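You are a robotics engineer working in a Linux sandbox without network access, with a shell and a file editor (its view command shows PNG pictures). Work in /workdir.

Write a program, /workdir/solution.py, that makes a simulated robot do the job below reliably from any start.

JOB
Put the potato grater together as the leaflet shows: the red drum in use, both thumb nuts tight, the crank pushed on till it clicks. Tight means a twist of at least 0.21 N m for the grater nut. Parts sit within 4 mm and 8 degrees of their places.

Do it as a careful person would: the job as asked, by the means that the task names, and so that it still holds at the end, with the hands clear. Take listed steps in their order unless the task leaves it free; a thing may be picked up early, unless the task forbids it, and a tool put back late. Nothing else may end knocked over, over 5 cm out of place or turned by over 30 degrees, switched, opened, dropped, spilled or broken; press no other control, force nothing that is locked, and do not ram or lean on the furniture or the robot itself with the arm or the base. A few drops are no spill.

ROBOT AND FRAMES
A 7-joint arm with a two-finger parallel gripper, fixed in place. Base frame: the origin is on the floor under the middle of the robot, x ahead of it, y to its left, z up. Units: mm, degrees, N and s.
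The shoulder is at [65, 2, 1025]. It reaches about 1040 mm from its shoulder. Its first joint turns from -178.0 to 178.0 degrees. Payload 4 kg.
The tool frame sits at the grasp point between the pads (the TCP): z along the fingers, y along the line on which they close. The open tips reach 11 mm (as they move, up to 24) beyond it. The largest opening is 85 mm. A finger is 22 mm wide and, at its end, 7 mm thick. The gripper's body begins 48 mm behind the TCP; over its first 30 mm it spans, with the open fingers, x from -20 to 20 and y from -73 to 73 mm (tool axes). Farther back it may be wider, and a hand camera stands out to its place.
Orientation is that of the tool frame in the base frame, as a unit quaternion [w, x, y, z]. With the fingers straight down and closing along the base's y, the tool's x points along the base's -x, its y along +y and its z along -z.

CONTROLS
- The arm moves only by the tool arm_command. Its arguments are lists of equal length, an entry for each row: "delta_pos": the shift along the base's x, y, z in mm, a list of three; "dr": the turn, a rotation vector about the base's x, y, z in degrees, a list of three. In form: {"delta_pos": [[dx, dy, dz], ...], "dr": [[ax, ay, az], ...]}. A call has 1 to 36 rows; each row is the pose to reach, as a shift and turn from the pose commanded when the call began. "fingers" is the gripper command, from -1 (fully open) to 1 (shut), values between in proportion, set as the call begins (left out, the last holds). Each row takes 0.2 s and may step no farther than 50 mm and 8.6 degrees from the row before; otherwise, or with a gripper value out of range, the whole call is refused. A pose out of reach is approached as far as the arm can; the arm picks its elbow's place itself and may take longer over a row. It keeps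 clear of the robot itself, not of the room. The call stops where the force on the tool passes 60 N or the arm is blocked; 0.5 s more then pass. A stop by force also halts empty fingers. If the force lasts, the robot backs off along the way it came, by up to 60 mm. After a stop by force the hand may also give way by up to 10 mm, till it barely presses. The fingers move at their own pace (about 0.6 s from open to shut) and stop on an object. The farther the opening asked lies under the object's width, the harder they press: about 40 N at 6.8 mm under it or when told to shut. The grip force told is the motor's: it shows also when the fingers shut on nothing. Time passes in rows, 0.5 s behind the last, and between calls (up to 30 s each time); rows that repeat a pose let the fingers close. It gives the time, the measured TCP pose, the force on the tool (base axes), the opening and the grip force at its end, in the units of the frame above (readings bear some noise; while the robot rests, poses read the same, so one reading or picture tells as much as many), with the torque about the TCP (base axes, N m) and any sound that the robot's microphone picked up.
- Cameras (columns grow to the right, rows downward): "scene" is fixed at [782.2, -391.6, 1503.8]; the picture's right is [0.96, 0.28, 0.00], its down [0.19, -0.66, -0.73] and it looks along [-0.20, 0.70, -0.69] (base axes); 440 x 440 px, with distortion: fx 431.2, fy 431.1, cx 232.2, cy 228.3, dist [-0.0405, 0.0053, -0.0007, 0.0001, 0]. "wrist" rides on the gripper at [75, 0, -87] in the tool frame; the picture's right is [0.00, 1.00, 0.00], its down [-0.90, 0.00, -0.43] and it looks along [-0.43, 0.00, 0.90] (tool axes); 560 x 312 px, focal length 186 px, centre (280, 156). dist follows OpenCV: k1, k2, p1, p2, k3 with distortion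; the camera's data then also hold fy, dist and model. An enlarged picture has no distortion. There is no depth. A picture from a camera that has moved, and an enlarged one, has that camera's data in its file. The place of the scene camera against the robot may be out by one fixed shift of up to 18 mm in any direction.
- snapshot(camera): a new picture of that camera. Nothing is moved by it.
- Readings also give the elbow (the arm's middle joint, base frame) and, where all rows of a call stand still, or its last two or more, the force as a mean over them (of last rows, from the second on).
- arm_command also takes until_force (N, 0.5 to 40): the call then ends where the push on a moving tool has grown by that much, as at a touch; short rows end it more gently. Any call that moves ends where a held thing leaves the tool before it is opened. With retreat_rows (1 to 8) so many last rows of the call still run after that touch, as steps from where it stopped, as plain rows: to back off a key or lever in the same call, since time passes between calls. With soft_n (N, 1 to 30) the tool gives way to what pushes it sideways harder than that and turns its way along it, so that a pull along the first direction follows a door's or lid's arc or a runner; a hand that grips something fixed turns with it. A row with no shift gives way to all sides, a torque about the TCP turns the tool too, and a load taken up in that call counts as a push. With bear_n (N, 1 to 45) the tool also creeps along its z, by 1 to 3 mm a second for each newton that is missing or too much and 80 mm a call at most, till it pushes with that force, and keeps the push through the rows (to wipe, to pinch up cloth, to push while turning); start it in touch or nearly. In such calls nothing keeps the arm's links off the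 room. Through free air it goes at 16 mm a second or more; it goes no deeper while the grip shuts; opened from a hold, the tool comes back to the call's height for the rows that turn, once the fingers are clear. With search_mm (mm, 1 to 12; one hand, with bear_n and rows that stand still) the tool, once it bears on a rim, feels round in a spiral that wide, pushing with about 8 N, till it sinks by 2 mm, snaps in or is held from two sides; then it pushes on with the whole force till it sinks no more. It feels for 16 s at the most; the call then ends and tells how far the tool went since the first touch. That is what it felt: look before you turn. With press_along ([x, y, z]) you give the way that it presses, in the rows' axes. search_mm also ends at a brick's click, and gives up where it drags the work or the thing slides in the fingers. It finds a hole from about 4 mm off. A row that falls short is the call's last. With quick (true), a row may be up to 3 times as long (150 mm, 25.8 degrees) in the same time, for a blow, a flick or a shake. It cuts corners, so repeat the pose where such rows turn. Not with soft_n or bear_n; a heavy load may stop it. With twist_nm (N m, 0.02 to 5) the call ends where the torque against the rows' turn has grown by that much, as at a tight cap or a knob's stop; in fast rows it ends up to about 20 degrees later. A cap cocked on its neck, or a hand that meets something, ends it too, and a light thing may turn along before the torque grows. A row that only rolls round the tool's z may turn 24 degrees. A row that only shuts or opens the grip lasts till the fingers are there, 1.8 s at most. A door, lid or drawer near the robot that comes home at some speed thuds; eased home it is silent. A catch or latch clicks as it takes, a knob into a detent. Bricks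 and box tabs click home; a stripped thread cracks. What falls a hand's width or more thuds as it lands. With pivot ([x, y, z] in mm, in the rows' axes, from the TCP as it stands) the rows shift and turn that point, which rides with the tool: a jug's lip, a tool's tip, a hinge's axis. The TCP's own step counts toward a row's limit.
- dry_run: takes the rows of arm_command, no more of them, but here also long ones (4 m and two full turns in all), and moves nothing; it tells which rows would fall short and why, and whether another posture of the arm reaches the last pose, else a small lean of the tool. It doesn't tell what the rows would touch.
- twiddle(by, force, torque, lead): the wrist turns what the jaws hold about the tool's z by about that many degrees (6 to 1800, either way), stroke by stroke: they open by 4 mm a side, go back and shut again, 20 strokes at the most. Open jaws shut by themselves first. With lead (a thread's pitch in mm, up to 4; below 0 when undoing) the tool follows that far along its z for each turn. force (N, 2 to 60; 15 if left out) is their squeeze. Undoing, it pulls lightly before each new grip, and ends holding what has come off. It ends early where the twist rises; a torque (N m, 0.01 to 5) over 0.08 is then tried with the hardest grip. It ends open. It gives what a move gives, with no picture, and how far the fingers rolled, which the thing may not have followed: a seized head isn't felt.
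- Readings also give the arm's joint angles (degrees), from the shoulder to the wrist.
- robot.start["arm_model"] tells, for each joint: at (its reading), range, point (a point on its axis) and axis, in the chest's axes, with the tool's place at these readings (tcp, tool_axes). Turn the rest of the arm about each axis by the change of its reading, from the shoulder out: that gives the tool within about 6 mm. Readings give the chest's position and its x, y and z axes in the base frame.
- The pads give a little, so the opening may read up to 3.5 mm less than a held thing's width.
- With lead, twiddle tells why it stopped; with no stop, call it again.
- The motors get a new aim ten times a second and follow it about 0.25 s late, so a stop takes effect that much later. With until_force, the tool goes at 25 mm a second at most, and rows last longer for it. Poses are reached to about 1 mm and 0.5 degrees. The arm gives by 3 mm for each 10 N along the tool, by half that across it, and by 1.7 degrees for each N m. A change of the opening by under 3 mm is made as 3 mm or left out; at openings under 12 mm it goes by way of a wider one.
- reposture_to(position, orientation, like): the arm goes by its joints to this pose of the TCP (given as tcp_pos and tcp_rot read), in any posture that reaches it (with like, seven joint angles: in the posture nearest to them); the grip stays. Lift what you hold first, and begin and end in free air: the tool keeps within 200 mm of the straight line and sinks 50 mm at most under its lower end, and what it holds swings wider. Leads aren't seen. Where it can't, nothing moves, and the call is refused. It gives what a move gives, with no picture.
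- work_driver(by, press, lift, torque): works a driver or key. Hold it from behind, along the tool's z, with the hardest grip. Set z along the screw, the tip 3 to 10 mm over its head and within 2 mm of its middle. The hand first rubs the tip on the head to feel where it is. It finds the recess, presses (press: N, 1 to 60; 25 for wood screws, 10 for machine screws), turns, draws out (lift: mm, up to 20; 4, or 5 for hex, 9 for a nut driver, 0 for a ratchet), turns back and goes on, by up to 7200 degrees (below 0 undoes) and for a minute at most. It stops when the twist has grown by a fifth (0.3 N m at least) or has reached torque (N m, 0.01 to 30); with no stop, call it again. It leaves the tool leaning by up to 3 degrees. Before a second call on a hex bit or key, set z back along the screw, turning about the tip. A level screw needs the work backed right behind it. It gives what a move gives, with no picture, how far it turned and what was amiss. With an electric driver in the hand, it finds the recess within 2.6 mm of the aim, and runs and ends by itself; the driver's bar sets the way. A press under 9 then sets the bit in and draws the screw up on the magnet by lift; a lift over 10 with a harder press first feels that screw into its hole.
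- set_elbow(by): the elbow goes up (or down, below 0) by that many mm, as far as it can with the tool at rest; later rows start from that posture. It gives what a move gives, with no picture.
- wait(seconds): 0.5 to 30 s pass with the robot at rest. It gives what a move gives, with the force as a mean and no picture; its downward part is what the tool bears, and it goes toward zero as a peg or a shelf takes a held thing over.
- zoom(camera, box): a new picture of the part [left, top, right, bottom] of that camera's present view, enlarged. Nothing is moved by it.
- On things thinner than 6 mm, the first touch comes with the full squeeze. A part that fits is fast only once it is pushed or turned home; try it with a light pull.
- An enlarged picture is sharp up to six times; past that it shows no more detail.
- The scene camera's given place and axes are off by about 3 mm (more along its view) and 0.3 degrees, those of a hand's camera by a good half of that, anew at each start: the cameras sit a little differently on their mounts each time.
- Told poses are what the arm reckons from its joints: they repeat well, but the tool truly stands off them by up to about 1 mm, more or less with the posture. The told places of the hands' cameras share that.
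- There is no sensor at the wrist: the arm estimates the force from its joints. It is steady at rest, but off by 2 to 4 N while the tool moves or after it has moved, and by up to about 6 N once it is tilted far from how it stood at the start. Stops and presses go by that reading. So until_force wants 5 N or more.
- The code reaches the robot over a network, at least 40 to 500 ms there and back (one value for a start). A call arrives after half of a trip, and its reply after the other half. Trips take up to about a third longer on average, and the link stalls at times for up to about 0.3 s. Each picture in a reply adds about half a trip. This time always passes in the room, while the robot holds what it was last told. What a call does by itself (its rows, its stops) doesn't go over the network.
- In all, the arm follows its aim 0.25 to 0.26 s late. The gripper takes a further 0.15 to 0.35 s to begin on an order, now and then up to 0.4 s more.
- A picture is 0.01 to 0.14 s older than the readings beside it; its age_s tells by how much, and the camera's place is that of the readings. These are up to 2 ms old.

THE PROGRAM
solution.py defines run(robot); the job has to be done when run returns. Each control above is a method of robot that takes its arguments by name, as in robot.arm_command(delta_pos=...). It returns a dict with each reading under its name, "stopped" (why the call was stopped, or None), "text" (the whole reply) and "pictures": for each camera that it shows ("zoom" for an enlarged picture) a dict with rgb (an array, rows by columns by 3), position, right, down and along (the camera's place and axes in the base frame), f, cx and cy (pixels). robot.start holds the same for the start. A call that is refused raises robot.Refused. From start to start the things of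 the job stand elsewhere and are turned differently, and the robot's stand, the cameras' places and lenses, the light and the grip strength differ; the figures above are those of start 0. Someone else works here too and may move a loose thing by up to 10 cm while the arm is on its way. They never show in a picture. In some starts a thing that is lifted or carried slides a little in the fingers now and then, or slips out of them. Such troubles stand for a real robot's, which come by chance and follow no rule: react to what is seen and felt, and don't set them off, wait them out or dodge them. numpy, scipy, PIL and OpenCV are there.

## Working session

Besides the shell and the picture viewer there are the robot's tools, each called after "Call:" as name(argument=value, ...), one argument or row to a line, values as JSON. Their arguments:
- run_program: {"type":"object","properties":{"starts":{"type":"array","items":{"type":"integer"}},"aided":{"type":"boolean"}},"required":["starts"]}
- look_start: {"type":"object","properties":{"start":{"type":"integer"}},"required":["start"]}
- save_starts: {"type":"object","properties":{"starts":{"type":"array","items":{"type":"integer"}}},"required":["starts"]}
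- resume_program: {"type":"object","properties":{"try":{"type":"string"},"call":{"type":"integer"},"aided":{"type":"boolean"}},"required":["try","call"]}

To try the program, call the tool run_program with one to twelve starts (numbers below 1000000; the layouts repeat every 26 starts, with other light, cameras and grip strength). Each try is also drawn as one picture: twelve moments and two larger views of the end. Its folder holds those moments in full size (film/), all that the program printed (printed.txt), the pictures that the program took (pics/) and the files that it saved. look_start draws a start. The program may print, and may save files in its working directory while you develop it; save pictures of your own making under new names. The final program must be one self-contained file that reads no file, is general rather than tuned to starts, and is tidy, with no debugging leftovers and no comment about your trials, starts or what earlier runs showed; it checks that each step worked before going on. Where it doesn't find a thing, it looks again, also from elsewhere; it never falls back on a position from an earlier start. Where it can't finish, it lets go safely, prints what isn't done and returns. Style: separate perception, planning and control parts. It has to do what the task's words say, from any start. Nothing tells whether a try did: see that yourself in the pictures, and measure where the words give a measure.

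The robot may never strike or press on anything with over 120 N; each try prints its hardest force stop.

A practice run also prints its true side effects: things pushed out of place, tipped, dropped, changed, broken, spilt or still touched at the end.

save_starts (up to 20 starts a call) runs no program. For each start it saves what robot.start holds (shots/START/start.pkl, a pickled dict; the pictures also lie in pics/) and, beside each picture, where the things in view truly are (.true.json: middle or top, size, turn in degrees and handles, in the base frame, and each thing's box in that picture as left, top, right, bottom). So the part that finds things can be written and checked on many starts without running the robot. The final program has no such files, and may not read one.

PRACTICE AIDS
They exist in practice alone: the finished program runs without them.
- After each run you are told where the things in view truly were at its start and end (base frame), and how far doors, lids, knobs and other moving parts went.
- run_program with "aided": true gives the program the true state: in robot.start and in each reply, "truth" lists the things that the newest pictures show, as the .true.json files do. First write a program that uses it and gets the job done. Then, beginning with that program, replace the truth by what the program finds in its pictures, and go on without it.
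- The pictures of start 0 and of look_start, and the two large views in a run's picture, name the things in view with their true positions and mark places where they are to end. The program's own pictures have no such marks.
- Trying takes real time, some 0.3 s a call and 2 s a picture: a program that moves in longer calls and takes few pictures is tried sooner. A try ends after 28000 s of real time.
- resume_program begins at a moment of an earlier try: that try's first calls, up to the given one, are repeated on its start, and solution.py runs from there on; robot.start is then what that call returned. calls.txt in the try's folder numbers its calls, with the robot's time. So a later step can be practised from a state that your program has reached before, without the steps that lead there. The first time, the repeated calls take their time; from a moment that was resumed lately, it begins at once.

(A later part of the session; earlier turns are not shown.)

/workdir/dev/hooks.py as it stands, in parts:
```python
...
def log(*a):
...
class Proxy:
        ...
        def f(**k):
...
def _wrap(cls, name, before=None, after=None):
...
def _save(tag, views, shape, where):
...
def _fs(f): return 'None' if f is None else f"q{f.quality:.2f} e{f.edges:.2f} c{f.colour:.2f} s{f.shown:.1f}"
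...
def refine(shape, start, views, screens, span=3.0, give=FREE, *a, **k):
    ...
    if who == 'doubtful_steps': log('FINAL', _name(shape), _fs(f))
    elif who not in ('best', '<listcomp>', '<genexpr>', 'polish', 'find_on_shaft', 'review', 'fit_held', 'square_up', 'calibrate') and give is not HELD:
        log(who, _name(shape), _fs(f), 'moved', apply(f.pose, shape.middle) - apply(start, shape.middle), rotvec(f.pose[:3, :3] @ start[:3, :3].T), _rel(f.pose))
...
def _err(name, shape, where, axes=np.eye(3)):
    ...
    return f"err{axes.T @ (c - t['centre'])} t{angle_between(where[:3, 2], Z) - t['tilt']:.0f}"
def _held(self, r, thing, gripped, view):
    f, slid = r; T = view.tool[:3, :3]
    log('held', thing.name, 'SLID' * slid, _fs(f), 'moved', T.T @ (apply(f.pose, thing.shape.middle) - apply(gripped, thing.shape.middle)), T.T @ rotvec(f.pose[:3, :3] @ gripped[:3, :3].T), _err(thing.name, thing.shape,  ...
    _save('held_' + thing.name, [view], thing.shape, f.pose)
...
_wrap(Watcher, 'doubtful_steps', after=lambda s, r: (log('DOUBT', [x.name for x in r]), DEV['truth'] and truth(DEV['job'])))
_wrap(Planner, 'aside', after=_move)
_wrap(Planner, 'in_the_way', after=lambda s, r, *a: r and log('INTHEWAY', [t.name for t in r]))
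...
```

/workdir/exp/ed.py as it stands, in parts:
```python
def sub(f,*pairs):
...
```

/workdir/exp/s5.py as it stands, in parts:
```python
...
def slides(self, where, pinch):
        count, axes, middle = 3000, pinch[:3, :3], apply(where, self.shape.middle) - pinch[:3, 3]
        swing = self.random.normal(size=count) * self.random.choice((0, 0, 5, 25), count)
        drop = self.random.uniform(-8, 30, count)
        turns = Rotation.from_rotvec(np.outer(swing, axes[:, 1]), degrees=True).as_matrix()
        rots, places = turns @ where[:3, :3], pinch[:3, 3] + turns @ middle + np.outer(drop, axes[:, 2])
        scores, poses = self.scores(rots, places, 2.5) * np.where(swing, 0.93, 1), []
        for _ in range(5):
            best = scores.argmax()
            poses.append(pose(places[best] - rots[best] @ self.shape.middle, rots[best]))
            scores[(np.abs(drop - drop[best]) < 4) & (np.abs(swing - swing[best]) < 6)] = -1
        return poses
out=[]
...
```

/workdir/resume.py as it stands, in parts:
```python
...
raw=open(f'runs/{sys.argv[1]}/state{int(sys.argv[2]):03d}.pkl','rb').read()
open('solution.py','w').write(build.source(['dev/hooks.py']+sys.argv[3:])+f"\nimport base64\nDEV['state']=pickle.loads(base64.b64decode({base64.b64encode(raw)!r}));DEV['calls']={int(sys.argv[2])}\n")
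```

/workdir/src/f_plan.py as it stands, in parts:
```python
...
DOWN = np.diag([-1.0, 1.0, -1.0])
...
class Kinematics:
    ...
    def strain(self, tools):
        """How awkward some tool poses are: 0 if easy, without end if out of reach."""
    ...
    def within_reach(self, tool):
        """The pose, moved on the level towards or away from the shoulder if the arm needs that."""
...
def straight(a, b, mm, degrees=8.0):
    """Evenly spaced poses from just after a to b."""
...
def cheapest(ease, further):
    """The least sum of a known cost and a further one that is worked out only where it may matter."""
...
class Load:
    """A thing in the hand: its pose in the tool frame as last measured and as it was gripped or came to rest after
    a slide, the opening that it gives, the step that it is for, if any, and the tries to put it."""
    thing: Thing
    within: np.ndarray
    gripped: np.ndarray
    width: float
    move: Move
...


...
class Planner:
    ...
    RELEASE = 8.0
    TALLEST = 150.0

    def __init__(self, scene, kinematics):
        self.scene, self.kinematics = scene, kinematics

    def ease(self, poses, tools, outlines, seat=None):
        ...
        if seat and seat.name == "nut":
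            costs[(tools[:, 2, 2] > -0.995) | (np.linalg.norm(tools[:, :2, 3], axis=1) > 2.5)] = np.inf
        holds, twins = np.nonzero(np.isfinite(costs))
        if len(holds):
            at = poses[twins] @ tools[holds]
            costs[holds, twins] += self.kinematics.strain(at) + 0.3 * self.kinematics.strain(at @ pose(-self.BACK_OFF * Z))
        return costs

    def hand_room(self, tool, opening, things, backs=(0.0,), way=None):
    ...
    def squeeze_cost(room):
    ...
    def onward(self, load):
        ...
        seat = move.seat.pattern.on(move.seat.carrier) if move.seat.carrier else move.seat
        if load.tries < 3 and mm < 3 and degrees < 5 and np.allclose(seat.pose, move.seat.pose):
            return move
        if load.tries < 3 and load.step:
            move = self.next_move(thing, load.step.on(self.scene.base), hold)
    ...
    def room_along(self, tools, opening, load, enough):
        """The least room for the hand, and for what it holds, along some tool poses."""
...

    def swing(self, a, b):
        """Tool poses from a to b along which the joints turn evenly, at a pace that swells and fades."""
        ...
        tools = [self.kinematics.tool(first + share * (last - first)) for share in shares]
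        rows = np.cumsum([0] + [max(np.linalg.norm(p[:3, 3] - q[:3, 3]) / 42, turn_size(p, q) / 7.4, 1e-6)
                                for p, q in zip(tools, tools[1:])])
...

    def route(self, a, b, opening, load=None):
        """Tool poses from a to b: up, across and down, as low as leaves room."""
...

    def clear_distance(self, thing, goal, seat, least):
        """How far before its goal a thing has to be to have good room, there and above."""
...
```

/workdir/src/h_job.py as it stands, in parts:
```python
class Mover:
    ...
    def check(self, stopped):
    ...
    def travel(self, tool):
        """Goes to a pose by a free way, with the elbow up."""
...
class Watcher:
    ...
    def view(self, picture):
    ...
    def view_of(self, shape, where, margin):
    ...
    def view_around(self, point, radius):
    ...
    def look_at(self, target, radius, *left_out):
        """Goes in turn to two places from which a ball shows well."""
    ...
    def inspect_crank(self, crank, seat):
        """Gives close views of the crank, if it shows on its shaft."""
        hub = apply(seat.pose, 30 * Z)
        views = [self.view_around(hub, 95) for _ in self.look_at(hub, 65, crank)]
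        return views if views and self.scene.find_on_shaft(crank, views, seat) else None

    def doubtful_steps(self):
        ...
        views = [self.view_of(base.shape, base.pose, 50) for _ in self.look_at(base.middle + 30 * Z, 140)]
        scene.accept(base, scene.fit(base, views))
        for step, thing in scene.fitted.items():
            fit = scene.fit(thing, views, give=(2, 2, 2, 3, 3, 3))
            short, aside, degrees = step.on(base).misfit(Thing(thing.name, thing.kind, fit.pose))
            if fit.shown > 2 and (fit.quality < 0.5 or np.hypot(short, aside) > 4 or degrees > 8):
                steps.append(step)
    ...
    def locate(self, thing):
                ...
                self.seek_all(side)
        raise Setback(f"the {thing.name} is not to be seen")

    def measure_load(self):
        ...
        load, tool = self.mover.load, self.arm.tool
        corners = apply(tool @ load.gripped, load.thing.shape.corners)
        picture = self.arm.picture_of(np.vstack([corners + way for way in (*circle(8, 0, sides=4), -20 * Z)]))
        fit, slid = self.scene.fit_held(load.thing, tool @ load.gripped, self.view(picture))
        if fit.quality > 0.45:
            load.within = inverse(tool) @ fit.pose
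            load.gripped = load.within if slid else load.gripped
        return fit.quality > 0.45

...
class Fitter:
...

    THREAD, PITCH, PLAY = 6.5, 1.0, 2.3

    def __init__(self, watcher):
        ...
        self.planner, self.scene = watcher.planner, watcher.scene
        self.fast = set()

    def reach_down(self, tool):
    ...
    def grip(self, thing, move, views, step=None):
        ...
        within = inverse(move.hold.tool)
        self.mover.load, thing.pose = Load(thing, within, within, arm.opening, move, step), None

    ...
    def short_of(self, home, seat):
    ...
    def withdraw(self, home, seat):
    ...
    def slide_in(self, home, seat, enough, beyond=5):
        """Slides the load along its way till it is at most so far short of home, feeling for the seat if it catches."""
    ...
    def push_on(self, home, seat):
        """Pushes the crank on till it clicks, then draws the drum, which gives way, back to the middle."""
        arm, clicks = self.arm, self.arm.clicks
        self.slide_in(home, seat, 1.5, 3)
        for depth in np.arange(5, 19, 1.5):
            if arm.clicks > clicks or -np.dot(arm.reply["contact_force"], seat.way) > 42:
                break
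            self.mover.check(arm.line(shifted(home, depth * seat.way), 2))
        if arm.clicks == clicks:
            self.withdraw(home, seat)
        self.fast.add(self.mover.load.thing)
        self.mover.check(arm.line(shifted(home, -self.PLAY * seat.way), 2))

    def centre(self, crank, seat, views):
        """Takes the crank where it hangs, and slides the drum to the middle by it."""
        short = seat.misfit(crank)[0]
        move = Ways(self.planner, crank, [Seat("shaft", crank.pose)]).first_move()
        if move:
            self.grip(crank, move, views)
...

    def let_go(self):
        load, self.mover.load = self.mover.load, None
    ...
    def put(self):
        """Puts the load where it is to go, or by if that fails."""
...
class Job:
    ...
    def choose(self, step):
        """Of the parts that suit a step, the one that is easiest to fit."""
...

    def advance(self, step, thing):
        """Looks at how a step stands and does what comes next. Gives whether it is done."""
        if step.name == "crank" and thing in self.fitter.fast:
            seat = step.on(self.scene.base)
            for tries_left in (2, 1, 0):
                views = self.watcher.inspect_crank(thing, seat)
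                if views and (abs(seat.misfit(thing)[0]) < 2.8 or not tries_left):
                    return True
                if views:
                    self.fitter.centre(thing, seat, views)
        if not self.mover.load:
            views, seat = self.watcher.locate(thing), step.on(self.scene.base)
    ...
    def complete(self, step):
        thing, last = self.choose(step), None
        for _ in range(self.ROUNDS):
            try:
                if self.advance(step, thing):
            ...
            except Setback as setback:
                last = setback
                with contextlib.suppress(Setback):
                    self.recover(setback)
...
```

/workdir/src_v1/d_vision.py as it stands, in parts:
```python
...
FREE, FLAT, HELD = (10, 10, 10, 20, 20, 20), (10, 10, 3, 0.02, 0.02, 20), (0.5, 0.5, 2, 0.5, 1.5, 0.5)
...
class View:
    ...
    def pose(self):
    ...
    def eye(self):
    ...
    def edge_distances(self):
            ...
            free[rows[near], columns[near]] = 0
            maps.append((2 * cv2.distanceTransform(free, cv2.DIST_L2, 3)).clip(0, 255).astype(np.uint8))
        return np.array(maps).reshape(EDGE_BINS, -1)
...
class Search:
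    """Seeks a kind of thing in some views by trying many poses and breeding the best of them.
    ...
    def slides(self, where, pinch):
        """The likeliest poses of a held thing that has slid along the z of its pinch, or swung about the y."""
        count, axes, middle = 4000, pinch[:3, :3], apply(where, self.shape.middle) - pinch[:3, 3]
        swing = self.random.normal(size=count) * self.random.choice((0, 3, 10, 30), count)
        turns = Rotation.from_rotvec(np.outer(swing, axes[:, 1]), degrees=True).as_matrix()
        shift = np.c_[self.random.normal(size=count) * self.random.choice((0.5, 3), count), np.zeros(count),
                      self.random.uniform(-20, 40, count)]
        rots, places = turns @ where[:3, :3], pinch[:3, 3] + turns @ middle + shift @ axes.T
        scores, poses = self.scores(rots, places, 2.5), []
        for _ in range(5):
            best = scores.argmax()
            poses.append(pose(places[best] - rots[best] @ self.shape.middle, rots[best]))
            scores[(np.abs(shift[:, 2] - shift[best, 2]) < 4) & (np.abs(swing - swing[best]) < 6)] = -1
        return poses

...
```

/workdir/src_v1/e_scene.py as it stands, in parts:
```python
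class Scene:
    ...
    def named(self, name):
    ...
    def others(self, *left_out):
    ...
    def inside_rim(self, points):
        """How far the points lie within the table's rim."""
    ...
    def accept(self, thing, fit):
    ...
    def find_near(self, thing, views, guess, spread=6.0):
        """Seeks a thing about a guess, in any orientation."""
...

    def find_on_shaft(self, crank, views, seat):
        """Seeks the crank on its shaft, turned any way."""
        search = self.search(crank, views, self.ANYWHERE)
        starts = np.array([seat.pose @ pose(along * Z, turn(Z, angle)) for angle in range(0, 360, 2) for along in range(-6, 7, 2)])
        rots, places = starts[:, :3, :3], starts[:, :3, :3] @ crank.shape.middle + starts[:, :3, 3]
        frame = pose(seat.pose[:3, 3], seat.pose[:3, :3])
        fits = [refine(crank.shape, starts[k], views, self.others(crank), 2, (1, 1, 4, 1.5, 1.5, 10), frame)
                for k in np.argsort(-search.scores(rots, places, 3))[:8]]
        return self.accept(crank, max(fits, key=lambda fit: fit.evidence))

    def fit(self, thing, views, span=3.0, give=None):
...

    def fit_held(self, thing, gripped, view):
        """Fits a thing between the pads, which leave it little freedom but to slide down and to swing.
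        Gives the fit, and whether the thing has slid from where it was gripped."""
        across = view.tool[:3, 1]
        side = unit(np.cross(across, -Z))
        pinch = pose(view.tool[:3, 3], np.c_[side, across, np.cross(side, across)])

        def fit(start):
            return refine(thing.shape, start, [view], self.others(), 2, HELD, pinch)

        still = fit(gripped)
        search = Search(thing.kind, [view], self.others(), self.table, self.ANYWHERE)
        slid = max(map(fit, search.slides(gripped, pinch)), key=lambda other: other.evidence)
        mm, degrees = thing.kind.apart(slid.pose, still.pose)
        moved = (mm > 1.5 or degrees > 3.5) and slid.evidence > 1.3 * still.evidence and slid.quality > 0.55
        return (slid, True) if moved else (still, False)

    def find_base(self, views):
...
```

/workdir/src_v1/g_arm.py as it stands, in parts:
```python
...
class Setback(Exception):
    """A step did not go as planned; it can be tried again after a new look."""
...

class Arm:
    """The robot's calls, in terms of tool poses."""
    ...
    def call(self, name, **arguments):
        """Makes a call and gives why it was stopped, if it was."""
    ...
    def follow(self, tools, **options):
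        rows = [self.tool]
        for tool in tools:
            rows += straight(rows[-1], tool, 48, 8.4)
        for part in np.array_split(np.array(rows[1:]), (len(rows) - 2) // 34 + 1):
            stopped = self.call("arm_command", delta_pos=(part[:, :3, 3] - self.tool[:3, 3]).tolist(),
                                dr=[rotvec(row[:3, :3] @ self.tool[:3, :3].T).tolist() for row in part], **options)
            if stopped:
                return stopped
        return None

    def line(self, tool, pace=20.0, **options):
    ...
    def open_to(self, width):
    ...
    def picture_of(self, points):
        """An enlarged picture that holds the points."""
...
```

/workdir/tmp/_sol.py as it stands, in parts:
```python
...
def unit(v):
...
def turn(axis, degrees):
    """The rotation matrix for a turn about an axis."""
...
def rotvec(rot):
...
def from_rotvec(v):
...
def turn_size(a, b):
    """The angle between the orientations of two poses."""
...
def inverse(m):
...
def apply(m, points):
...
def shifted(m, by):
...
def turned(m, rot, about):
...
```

```bash
cd /workdir && cp -r src src_v2 && cat > /tmp/e1.py <<'EOF'
exec(open('/workdir/exp/ed.py').read())
sub('src/d_vision.py',
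'''            maps.append((2 * cv2.distanceTransform(free, cv2.DIST_L2, 3)).clip(0, 255).astype(np.uint8))''',
'''            maps.append((2 * cv2.distanceTransform(free, cv2.DIST_L2, 3).clip(0, 127)).astype(np.uint8))''',
'''        count, axes, middle = 4000, pinch[:3, :3], apply(where, self.shape.middle) - pinch[:3, 3]
        swing = self.random.normal(size=count) * self.random.choice((0, 3, 10, 30), count)
        turns = Rotation.from_rotvec(np.outer(swing, axes[:, 1]), degrees=True).as_matrix()
        shift = np.c_[self.random.normal(size=count) * self.random.choice((0.5, 3), count), np.zeros(count),
                      self.random.uniform(-20, 40, count)]
        rots, places = turns @ where[:3, :3], pinch[:3, 3] + turns @ middle + shift @ axes.T
        scores, poses = self.scores(rots, places, 2.5), []
        for _ in range(5):
            best = scores.argmax()
            poses.append(pose(places[best] - rots[best] @ self.shape.middle, rots[best]))
            scores[(np.abs(shift[:, 2] - shift[best, 2]) < 4) & (np.abs(swing - swing[best]) < 6)] = -1
''',
'''        count, axes, middle = 3000, pinch[:3, :3], apply(where, self.shape.middle) - pinch[:3, 3]
        swing = self.random.normal(size=count) * self.random.choice((0, 0, 5, 25), count)
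        drop = self.random.uniform(-8, 30, count)
        turns = Rotation.from_rotvec(np.outer(swing, axes[:, 1]), degrees=True).as_matrix()
        rots, places = turns @ where[:3, :3], pinch[:3, 3] + turns @ middle + np.outer(drop, axes[:, 2])
        scores, poses = self.scores(rots, places, 2.5) * np.where(swing, 0.93, 1), []
        for _ in range(5):
            best = scores.argmax()
            poses.append(pose(places[best] - rots[best] @ self.shape.middle, rots[best]))
            scores[(np.abs(drop - drop[best]) < 4) & (np.abs(swing - swing[best]) < 6)] = -1
''')
sub('src/e_scene.py',
'''    def find_on_shaft(self, crank, views, seat):
        """Seeks the crank on its shaft, turned any way."""
        search = self.search(crank, views, self.ANYWHERE)
        starts = np.array([seat.pose @ pose(along * Z, turn(Z, angle)) for angle in range(0, 360, 2) for along in range(-6, 7, 2)])
        rots, places = starts[:, :3, :3], starts[:, :3, :3] @ crank.shape.middle + starts[:, :3, 3]
        frame = pose(seat.pose[:3, 3], seat.pose[:3, :3])
        fits = [refine(crank.shape, starts[k], views, self.others(crank), 2, (1, 1, 4, 1.5, 1.5, 10), frame)
                for k in np.argsort(-search.scores(rots, places, 3))[:8]]
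        return self.accept(crank, max(fits, key=lambda fit: fit.evidence))
''',
'''    def fit_in_seat(self, thing, views, seat, starts, give):
        """The best fit that comes of some poses, and with a give, both in the frame of a seat."""
        starts = seat.pose @ np.array(starts)
        scores = self.search(thing, views, self.ANYWHERE).scores(starts[:, :3, :3], starts[:, :3] @ np.r_[thing.shape.middle, 1], 3)
        fits = [refine(thing.shape, starts[k], views, self.others(thing), 2, give, seat.pose) for k in np.argsort(-scores)[:8]]
        return max(fits, key=lambda fit: fit.evidence)

    def find_on_shaft(self, crank, views, seat):
        """Seeks the crank on its shaft, turned any way."""
        starts = [pose(along * Z, turn(Z, angle)) for angle in range(0, 360, 2) for along in range(-8, 9, 2)]
        return self.accept(crank, self.fit_in_seat(crank, views, seat, starts, (1, 1, 4, 1.5, 1.5, 10)))

    def find_on_plate(self, block, views, seat):
        """Seeks a block on its plate, which may lean either way in its slot."""
        foot = (DECK - seat.pattern.pose[2, 3]) * Z
        starts = [turned(np.eye(4), turn(Y, lean), foot) for lean in np.linspace(-6, 6, 9)]
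        fit = self.fit_in_seat(block, views, seat, starts, (2, 1, 0.5, 1, 2, 2))
        if fit.edges > 0.55:
            self.put(block, fit.pose)
        return fit.edges > 0.55
''',
'''    def fit_held(self, thing, gripped, view):
        """Fits a thing between the pads, which leave it little freedom but to slide down and to swing.
        Gives the fit, and whether the thing has slid from where it was gripped."""
        across = view.tool[:3, 1]
        side = unit(np.cross(across, -Z))
        pinch = pose(view.tool[:3, 3], np.c_[side, across, np.cross(side, across)])

        def fit(start):
            return refine(thing.shape, start, [view], self.others(), 2, HELD, pinch)

        still = fit(gripped)
        search = Search(thing.kind, [view], self.others(), self.table, self.ANYWHERE)
        slid = max(map(fit, search.slides(gripped, pinch)), key=lambda other: other.evidence)
        mm, degrees = thing.kind.apart(slid.pose, still.pose)
        moved = (mm > 1.5 or degrees > 3.5) and slid.evidence > 1.3 * still.evidence and slid.quality > 0.55
        return (slid, True) if moved else (still, False)
''',
'''    def fit_held(self, thing, known, view):
        """Fits a thing between the pads, which leave it little freedom but to slide down and to swing.
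        known lists the poses, in the tool frame, in which it has been held. Gives the fit, and whether it is a new one."""
        spots = apply(known[-1], np.vstack([thing.shape.wire, thing.shape.skin_at]))
        gaps = view.hand.gaps(spots)[:, :2].min(1)
        across = view.tool[:3, 1]
        side = unit(np.cross(across, -Z))
        pinch = pose(apply(view.tool, spots[gaps < gaps.min() + 1.5].mean(0) * (1, 0, 1)), np.c_[side, across, np.cross(side, across)])

        def fit(start):
            return refine(thing.shape, start, [view], self.others(), 2, HELD, pinch)

        def merit(other):
            return other.evidence / (1 + min(turn_size(other.pose, still.pose) / 12, 0.7))

        still = max((fit(view.tool @ within) for within in known), key=lambda other: other.evidence)
        search = Search(thing.kind, [view], self.others(), self.table, self.ANYWHERE)
        slid = max(map(fit, search.slides(still.pose, pinch)), key=merit)
        if merit(slid) > 1.7 * still.evidence and slid.quality > max(still.quality + 0.11, 0.55):
            return slid, True
        return still, False

    def refit_base(self, views):
        """Follows the base if it has been pushed a little."""
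        return self.accept(self.base, self.fit(self.base, views)) or self.find_near(self.base, views, self.base.pose, 12)
''')
sub('src/f_plan.py',
'''    """A thing in the hand: its pose in the tool frame as last measured and as it was gripped or came to rest after
    a slide, the opening that it gives, the step that it is for, if any, and the tries to put it."""
    thing: Thing
    within: np.ndarray
    gripped: np.ndarray
''',
'''    """A thing in the hand: its pose in the tool frame as last measured, those in which it was gripped and came to rest
    after slides, the opening that it gives, the step that it is for, if any, and the tries to put it."""
    thing: Thing
    within: np.ndarray
    gripped: list
''',
'''            costs[(tools[:, 2, 2] > -0.995) | (np.linalg.norm(tools[:, :2, 3], axis=1) > 2.5)] = np.inf
''',
'''            costs[(tools[:, 2, 2] > -0.995) | (np.linalg.norm(tools[:, :2, 3], axis=1) > 2.5)] = np.inf
        if seat and seat.name == "crank":
            # Only a pad square behind its arm pushes it straight; and its hub should face the camera.
            costs[np.abs(tools[:, 2, 1]) < 0.98] = np.inf
            costs[tools[:, 0, 0] > 0] += 2
''',
'''    def swing(self, a, b):''','''    def swing(self, a, b, pace=42):''',
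'''np.linalg.norm(p[:3, 3] - q[:3, 3]) / 42, turn_size''','''np.linalg.norm(p[:3, 3] - q[:3, 3]) / pace, turn_size''')
s=open('src/f_plan.py').read()
a=s.index('    def route(self');b=s.index('    def clear_distance')
s=s[:a]+'''    def arch(self, tools, opening, load, room):
        """The tool poses, raised into one hump that leaves so much room."""
        def raised(tool, height):
            return self.kinematics.within_reach(shifted(tool, (height - tool[2, 3]) * Z)) if height > tool[2, 3] + 3 else tool

        def lowest(tool):
            heights = tool[2, 3] + np.arange(0, 290, 18)
            return next((h for h in heights if self.room_along([raised(tool, h)], opening, load, room) >= room), heights[-1])

        heights = ndimage.maximum_filter1d([lowest(tool) for tool in tools], 3)
        heights = np.minimum(np.maximum.accumulate(heights), np.maximum.accumulate(heights[::-1])[::-1])
        rows = np.arange(len(tools))
        return list(map(raised, tools, (heights - 22 * np.abs(rows[:, None] - rows)).max(1)))

    def hazard(self, tools, load):
        """How bad a way is: for the arm's reach, and for the load if it fell from high up or near the table's rim."""
        tools = np.array(tools)
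        hazard = np.isinf(self.kinematics.strain(tools)).sum()
        if load:
            places = (tools @ load.within)[:, :3] @ np.r_[load.thing.shape.middle, 1]
            hazard += np.exp(-self.scene.inside_rim(places) / (60 + places[:, 2] - self.scene.table)).sum()
        return hazard

    def route(self, a, b, opening, load=None):
        """Tool poses from a to b, as low as leaves room, and round tall things where that is safer than over them."""
        distance = np.linalg.norm(a[:3, 3] - b[:3, 3])
        far = distance > 60 or turn_size(a, b) > 20
        room = 28 if far else min(self.room_along([a, b], opening, load, 13) - 1, 12)
        level, ways = [a] + self.swing(a, b, 28 if load else 40), []
        bows = np.sin(np.linspace(0, np.pi, len(level))) ** 2
        for bulge in (0, -60, 60, -120, 120, -180, 180):
            if abs(bulge) < 8 * len(level) and (not ways or self.hazard(ways[0], load)):
                outward = [unit((tool[:3, 3] - self.kinematics.shoulder) * (1, 1, 0)) for tool in level]
                bowed = [self.kinematics.within_reach(shifted(tool, bulge * bow * out)) if abs(bulge * bow) > 1 else tool
                         for tool, bow, out in zip(level, bows, outward)]
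                over = self.arch(bowed, opening, load, room)
                up = straight(a, over[0], 28) + [over[0]] if over[0] is not a else []
                down = [over[-1]] + straight(over[-1], b, 28) if over[-1] is not b else []
                ways.append(up + over[1:] + down)
        return min(ways, key=lambda way: self.hazard(way, load))

    def poke(self, thing, point, way, *left_out):
        """A tool pose in which the tips of the shut fingers, leaning back, reach to a point of a thing from one side."""
        vertices = hand_solids(0).vertices
        tips, tools = vertices[vertices[:, 2] > tip_reach(0) - 8], []
        for lean, roll in itertools.product((22, 32, 42), (0, 90, 180, 270)):
            rot = turn(np.cross(way, Z), lean) @ turn(Z, heading(way) + roll) @ DOWN
            ahead = tips @ rot.T @ way
            tools.append(pose(point - rot @ tips[ahead > ahead.max() - 0.1].mean(0), rot))
        things = self.scene.others(thing, *left_out)
        best = cheapest(self.kinematics.strain(np.array(tools)),
                        lambda k: (self.squeeze_cost(self.hand_room(tools[k], 0, things, (0, 10, 20), way)), None))[1]
        return None if best is None else tools[best]

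'''+s[b:]
open('src/f_plan.py','w').write(s)
sub('src/g_arm.py',
'''        rows = [self.tool]
        for tool in tools:
            rows += straight(rows[-1], tool, 48, 8.4)
        for part in np.array_split(np.array(rows[1:]), (len(rows) - 2) // 34 + 1):
            stopped = self.call("arm_command", delta_pos=(part[:, :3, 3] - self.tool[:3, 3]).tolist(),
                                dr=[rotvec(row[:3, :3] @ self.tool[:3, :3].T).tolist() for row in part], **options)
            if stopped:
                return stopped
''',
'''        rows = [self.tool]
        for tool in tools:
            rows += straight(rows[-1], tool, 48, 8.4)
        for part in np.array_split(np.array(rows[1:]), (len(rows) - 2) // 32 + 1):
            part = np.array(straight(self.tool, part[0], 48, 8.4) + list(part[1:]))
            stopped = self.call("arm_command", delta_pos=(part[:, :3, 3] - self.tool[:3, 3]).tolist(),
                                dr=[rotvec(row[:3, :3] @ self.tool[:3, :3].T).tolist() for row in part], **options)
            if stopped:
                return stopped
''')
sub('src/h_job.py',
'''        hub = apply(seat.pose, 30 * Z)
        views = [self.view_around(hub, 95) for _ in self.look_at(hub, 65, crank)]
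        return views if views and self.scene.find_on_shaft(crank, views, seat) else None
''',
'''        scene, hub, close, wide = self.scene, apply(seat.pose, 30 * Z), [], []
        for _ in self.look_at(hub, 65, crank):
            close.append(self.view_around(hub, 95))
            wide.append(self.view_of(scene.base.shape, scene.base.pose, 15))
        if close:
            scene.refit_base(wide)
        return close if close and scene.find_on_shaft(crank, close, seat.pattern.on(scene.base)) else None

    def tipped_out(self, block, seat, outward):
        """How far a block shows to lie outward of its seat."""
        middle = apply(seat.pose, block.shape.middle)
        views = [self.view_around(middle, 40) for _ in self.look_at(middle + 9 * outward, 12, block)]
        return float((block.middle - middle) @ outward) if views and self.scene.find_on_plate(block, views, seat) else 0.0
''',
'''        scene.accept(base, scene.fit(base, views))
''','''        scene.refit_base(views)
''',
'''(fit.quality < 0.5 or np.hypot(short, aside) > 4 or degrees > 8):''','''(max(fit.edges, fit.quality) < 0.5 or np.hypot(short, aside) > 4 or degrees > 8):''',
'''        corners = apply(tool @ load.gripped, load.thing.shape.corners)
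        picture = self.arm.picture_of(np.vstack([corners + way for way in (*circle(8, 0, sides=4), -20 * Z)]))
        fit, slid = self.scene.fit_held(load.thing, tool @ load.gripped, self.view(picture))
        if fit.quality > 0.45:
            load.within = inverse(tool) @ fit.pose
            load.gripped = load.within if slid else load.gripped
''',
'''        corners = np.vstack([apply(tool @ within, load.thing.shape.corners) for within in load.gripped])
        picture = self.arm.picture_of(np.vstack([corners + way for way in (*circle(8, 0, sides=4), -20 * Z)]))
        fit, slid = self.scene.fit_held(load.thing, load.gripped, self.view(picture))
        if fit.quality > 0.45:
            load.within = inverse(tool) @ fit.pose
            load.gripped += [load.within] * slid
''',
'''    THREAD, PITCH, PLAY = 6.5, 1.0, 2.3
''','''    THREAD, PITCH, PLAY = 6.5, 1.0, 1.5
''',
'''        self.fast = set()
''','''        self.fast, self.pushes = set(), 0
''',
'''Load(thing, within, within, arm.opening''','''Load(thing, within, [within], arm.opening''',
'''        """Pushes the crank on till it clicks, then draws the drum, which gives way, back to the middle."""
        arm, clicks = self.arm, self.arm.clicks
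        self.slide_in(home, seat, 1.5, 3)
        for depth in np.arange(5, 19, 1.5):
            if arm.clicks > clicks or -np.dot(arm.reply["contact_force"], seat.way) > 42:
                break
            self.mover.check(arm.line(shifted(home, depth * seat.way), 2))
        if arm.clicks == clicks:
            self.withdraw(home, seat)
        self.fast.add(self.mover.load.thing)
        self.mover.check(arm.line(shifted(home, -self.PLAY * seat.way), 2))
''',
'''        """Pushes the crank on till it clicks, then draws the drum, which gives way, back to the middle.
        A push that fails may shift the crank in the fingers, so it is gripped anew for the next, harder one."""
        arm, load, clicks = self.arm, self.mover.load, self.arm.clicks
        self.pushes += 1
        self.slide_in(home, seat, 1.5, 3)
        load.tries = max(load.tries, Planner.TRIES)
        for depth in np.arange(5, 11 + 3 * min(self.pushes, 4), 1.5):
            if arm.clicks > clicks or -np.dot(arm.reply["contact_force"], seat.way) > min(3 + 10 * self.pushes, 45):
                break
            self.mover.check(arm.line(shifted(home, depth * seat.way), 2))
        if arm.clicks == clicks:
            self.withdraw(home, seat)
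        self.fast.add(load.thing)
        for _ in range(3):
            if self.short_of(home, seat) < self.PLAY - 0.4:
                self.mover.check(arm.line(shifted(home, -self.PLAY * seat.way), 2))
''',
'''    def let_go(self):''',
'''    def nudge(self, block, seat, outward):
        """Pushes a block, and the plate under it, back upright with the tips of the shut fingers."""
        arm, face = self.arm, apply(seat.pose, block.shape.middle) + block.shape.high[0] * outward
        tool = self.planner.poke(block, face, -outward, *self.scene.named("plate"), *self.scene.named("red drum"))
        if tool is not None:
            arm.open_to(0)
            self.mover.travel(shifted(tool, 20 * outward))
            arm.line(tool, 2.5, until_force=7)
            self.mover.shift(20 * outward)

    def let_go(self):''',
'''    def advance(self, step, thing):
        """Looks at how a step stands and does what comes next. Gives whether it is done."""
        if step.name == "crank" and thing in self.fitter.fast:
            seat = step.on(self.scene.base)
            for tries_left in (2, 1, 0):
                views = self.watcher.inspect_crank(thing, seat)
                if views and (abs(seat.misfit(thing)[0]) < 2.8 or not tries_left):
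                    return True
                if views:
                    self.fitter.centre(thing, seat, views)
''',
'''    def centre_drum(self, step, crank):
        """Gives whether the crank shows on its shaft, after sliding the drum back if the push has shifted it."""
        for tries_left in (2, 1, 0):
            views = self.watcher.inspect_crank(crank, step.on(self.scene.base))
            seat = step.on(self.scene.base)
            if views and (abs(seat.misfit(crank)[0]) < 2.4 or not tries_left):
                return True
            if views:
                self.fitter.centre(crank, seat, views)
        return False

    def right_plates(self):
        """Sets upright the plates that the drum has tipped outward, by the blocks on them."""
        base = self.scene.base
        for step in [step for step in SEATS if step.name == "block"]:
            block, outward = self.scene.fitted[step], np.sign(step.pose[0, 3] - MID) * base.pose[:3, 0]
            for _ in range(2):
                if self.watcher.tipped_out(block, step.on(base), outward) < 2.3:
                    break
                self.fitter.nudge(block, step.on(base), outward)

    def advance(self, step, thing):
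        """Looks at how a step stands and does what comes next. Gives whether it is done."""
        if step.name == "crank" and thing in self.fitter.fast and not self.mover.load and self.centre_drum(step, thing):
            self.right_plates()
            return True
''',
'''        thing, last = self.choose(step), None
        for _ in range(self.ROUNDS):
''','''        thing, last, searches = self.choose(step), None, 0
        for _ in range(self.ROUNDS):
''',
'''                last = setback
''','''                last, searches = setback, searches + isinstance(setback, Unseen)
                if searches == 3:
                    break
''',
'''raise Setback(f"the {thing.name} is not to be seen")''','''raise Unseen(f"the {thing.name} is not to be seen")''')
sub('src/g_arm.py','''class Arm:''','''class Unseen(Setback):
    """A thing is nowhere on the table, as far as the camera can tell."""


class Arm:''')
sub('src/f_plan.py','''    TALLEST = 150.0
''','''    TALLEST = 150.0
    TRIES = 3
''','if load.tries < 3 and mm','if load.tries < self.TRIES and mm','if load.tries < 3 and load.step','if load.tries < self.TRIES and load.step')
sub('dev/hooks.py','''def _held(self, r, thing, gripped, view):
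''','''def _held(self, r, thing, gripped, view):
    gripped = view.tool @ gripped[0]
''',"'find_on_shaft', 'review'","'find_on_shaft', 'fit_in_seat', 'review'",
'''_wrap(Planner, 'aside',''','''_wrap(Scene, 'fit_in_seat', after=lambda s, f, t, v, seat, *a: (log('INSEAT', t.name, _fs(f), apply(inverse(seat.pose) @ f.pose, t.shape.middle) - t.shape.middle, _err(t.name, t.shape, f.pose, s.base.pose[:3, :3])), _save('inseat_' + t.name, v, t.shape, f.pose)))
_wrap(Fitter, 'nudge', before=lambda *a: log('NUDGE'))
_wrap(Planner, 'aside',''')
EOF
python3 /tmp/e1.py && cat exp/t3.py | head -40
```

```text
exec(open('/workdir/exp/lib.py').read());exec(open('/workdir/exp/dbg.py').read())
def world(n):
    S=Scene();S.table,S.rim,P=pickle.load(open(f'tmp/world{n}.pkl','rb'))
    for t,p in zip(S.things,P):
        if p is not None: S.put(t,p)
    return S
def solve(S,P,th,seat):
    out=''
    for k in range(6):
        t=time.time();m=P.next_move(th,seat);moved=False
        for o in P.in_the_way(th,seat,m):
            a=P.aside(o,clear_of=[th.middle]);out+=f' <{o.name} in way: {a and a.seat.name}>'
            if a: S.put(o,a.goal);moved=True;break
        if moved: continue
        if m is None: return out+f' **{th.name} NONE**[{time.time()-t:.0f}s]',False
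        put=m.goal@m.hold.tool
        out+=f' {th.name[:3]}{"" if m.seat is seat else ">"+m.seat.name}({m.cost:.0f},{angle_between(m.pick[:3,2],-Z):.0f},{angle_between(put[:3,2],-Z):.0f})'+(f'[{time.time()-t:.0f}s]' if time.time()-t>3 else '')
        S.put(th,m.goal)
        if m.seat is seat: return out,True
    return out+' **LOOP**',False
if __name__=='__main__':
  for n in map(int,sys.argv[1:]):
    S=world(n);K=Kinematics(pickle.load(open(f'shots/{n}/start.pkl','rb')));P=Planner(S,K);t0=time.time();out=f'{n}:'
    if len(sys.argv)==2: print([apply(inverse(S.named('socket board')[0].pose),t.pose[:3,3]) for t in S.named('plate')+S.named('brush')])
    for s0 in SEATS:
        seat=s0.on(S.base);th=Job.choose(type('J',(),dict(scene=S,planner=P)),s0)
        if th.pose is None: out+=' MISSING';continue
        out+=solve(S,P,th,seat)[0]
        S.put(th,seat.pose);S.fitted[s0]=th
    print(out,f'{time.time()-t0:.0f}s')
```

```bash
cd /workdir && wc -l src/*.py && ls runs | tail -20
```

```text
   294 src/a_geometry.py
   186 src/b_models.py
   182 src/c_kinds.py
   498 src/d_vision.py
   201 src/e_scene.py
   476 src/f_plan.py
    88 src/g_arm.py
   547 src/h_job.py
  2472 total
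015_start1
015_start3
016_start0
016_start11
016_start12
016_start2
016_start4
016_start5
016_start6
016_start7
016_start8
016_start9
017_start9
018_start0
018_start10
018_start11
018_start12
018_start6
018_start7
018_start8
```

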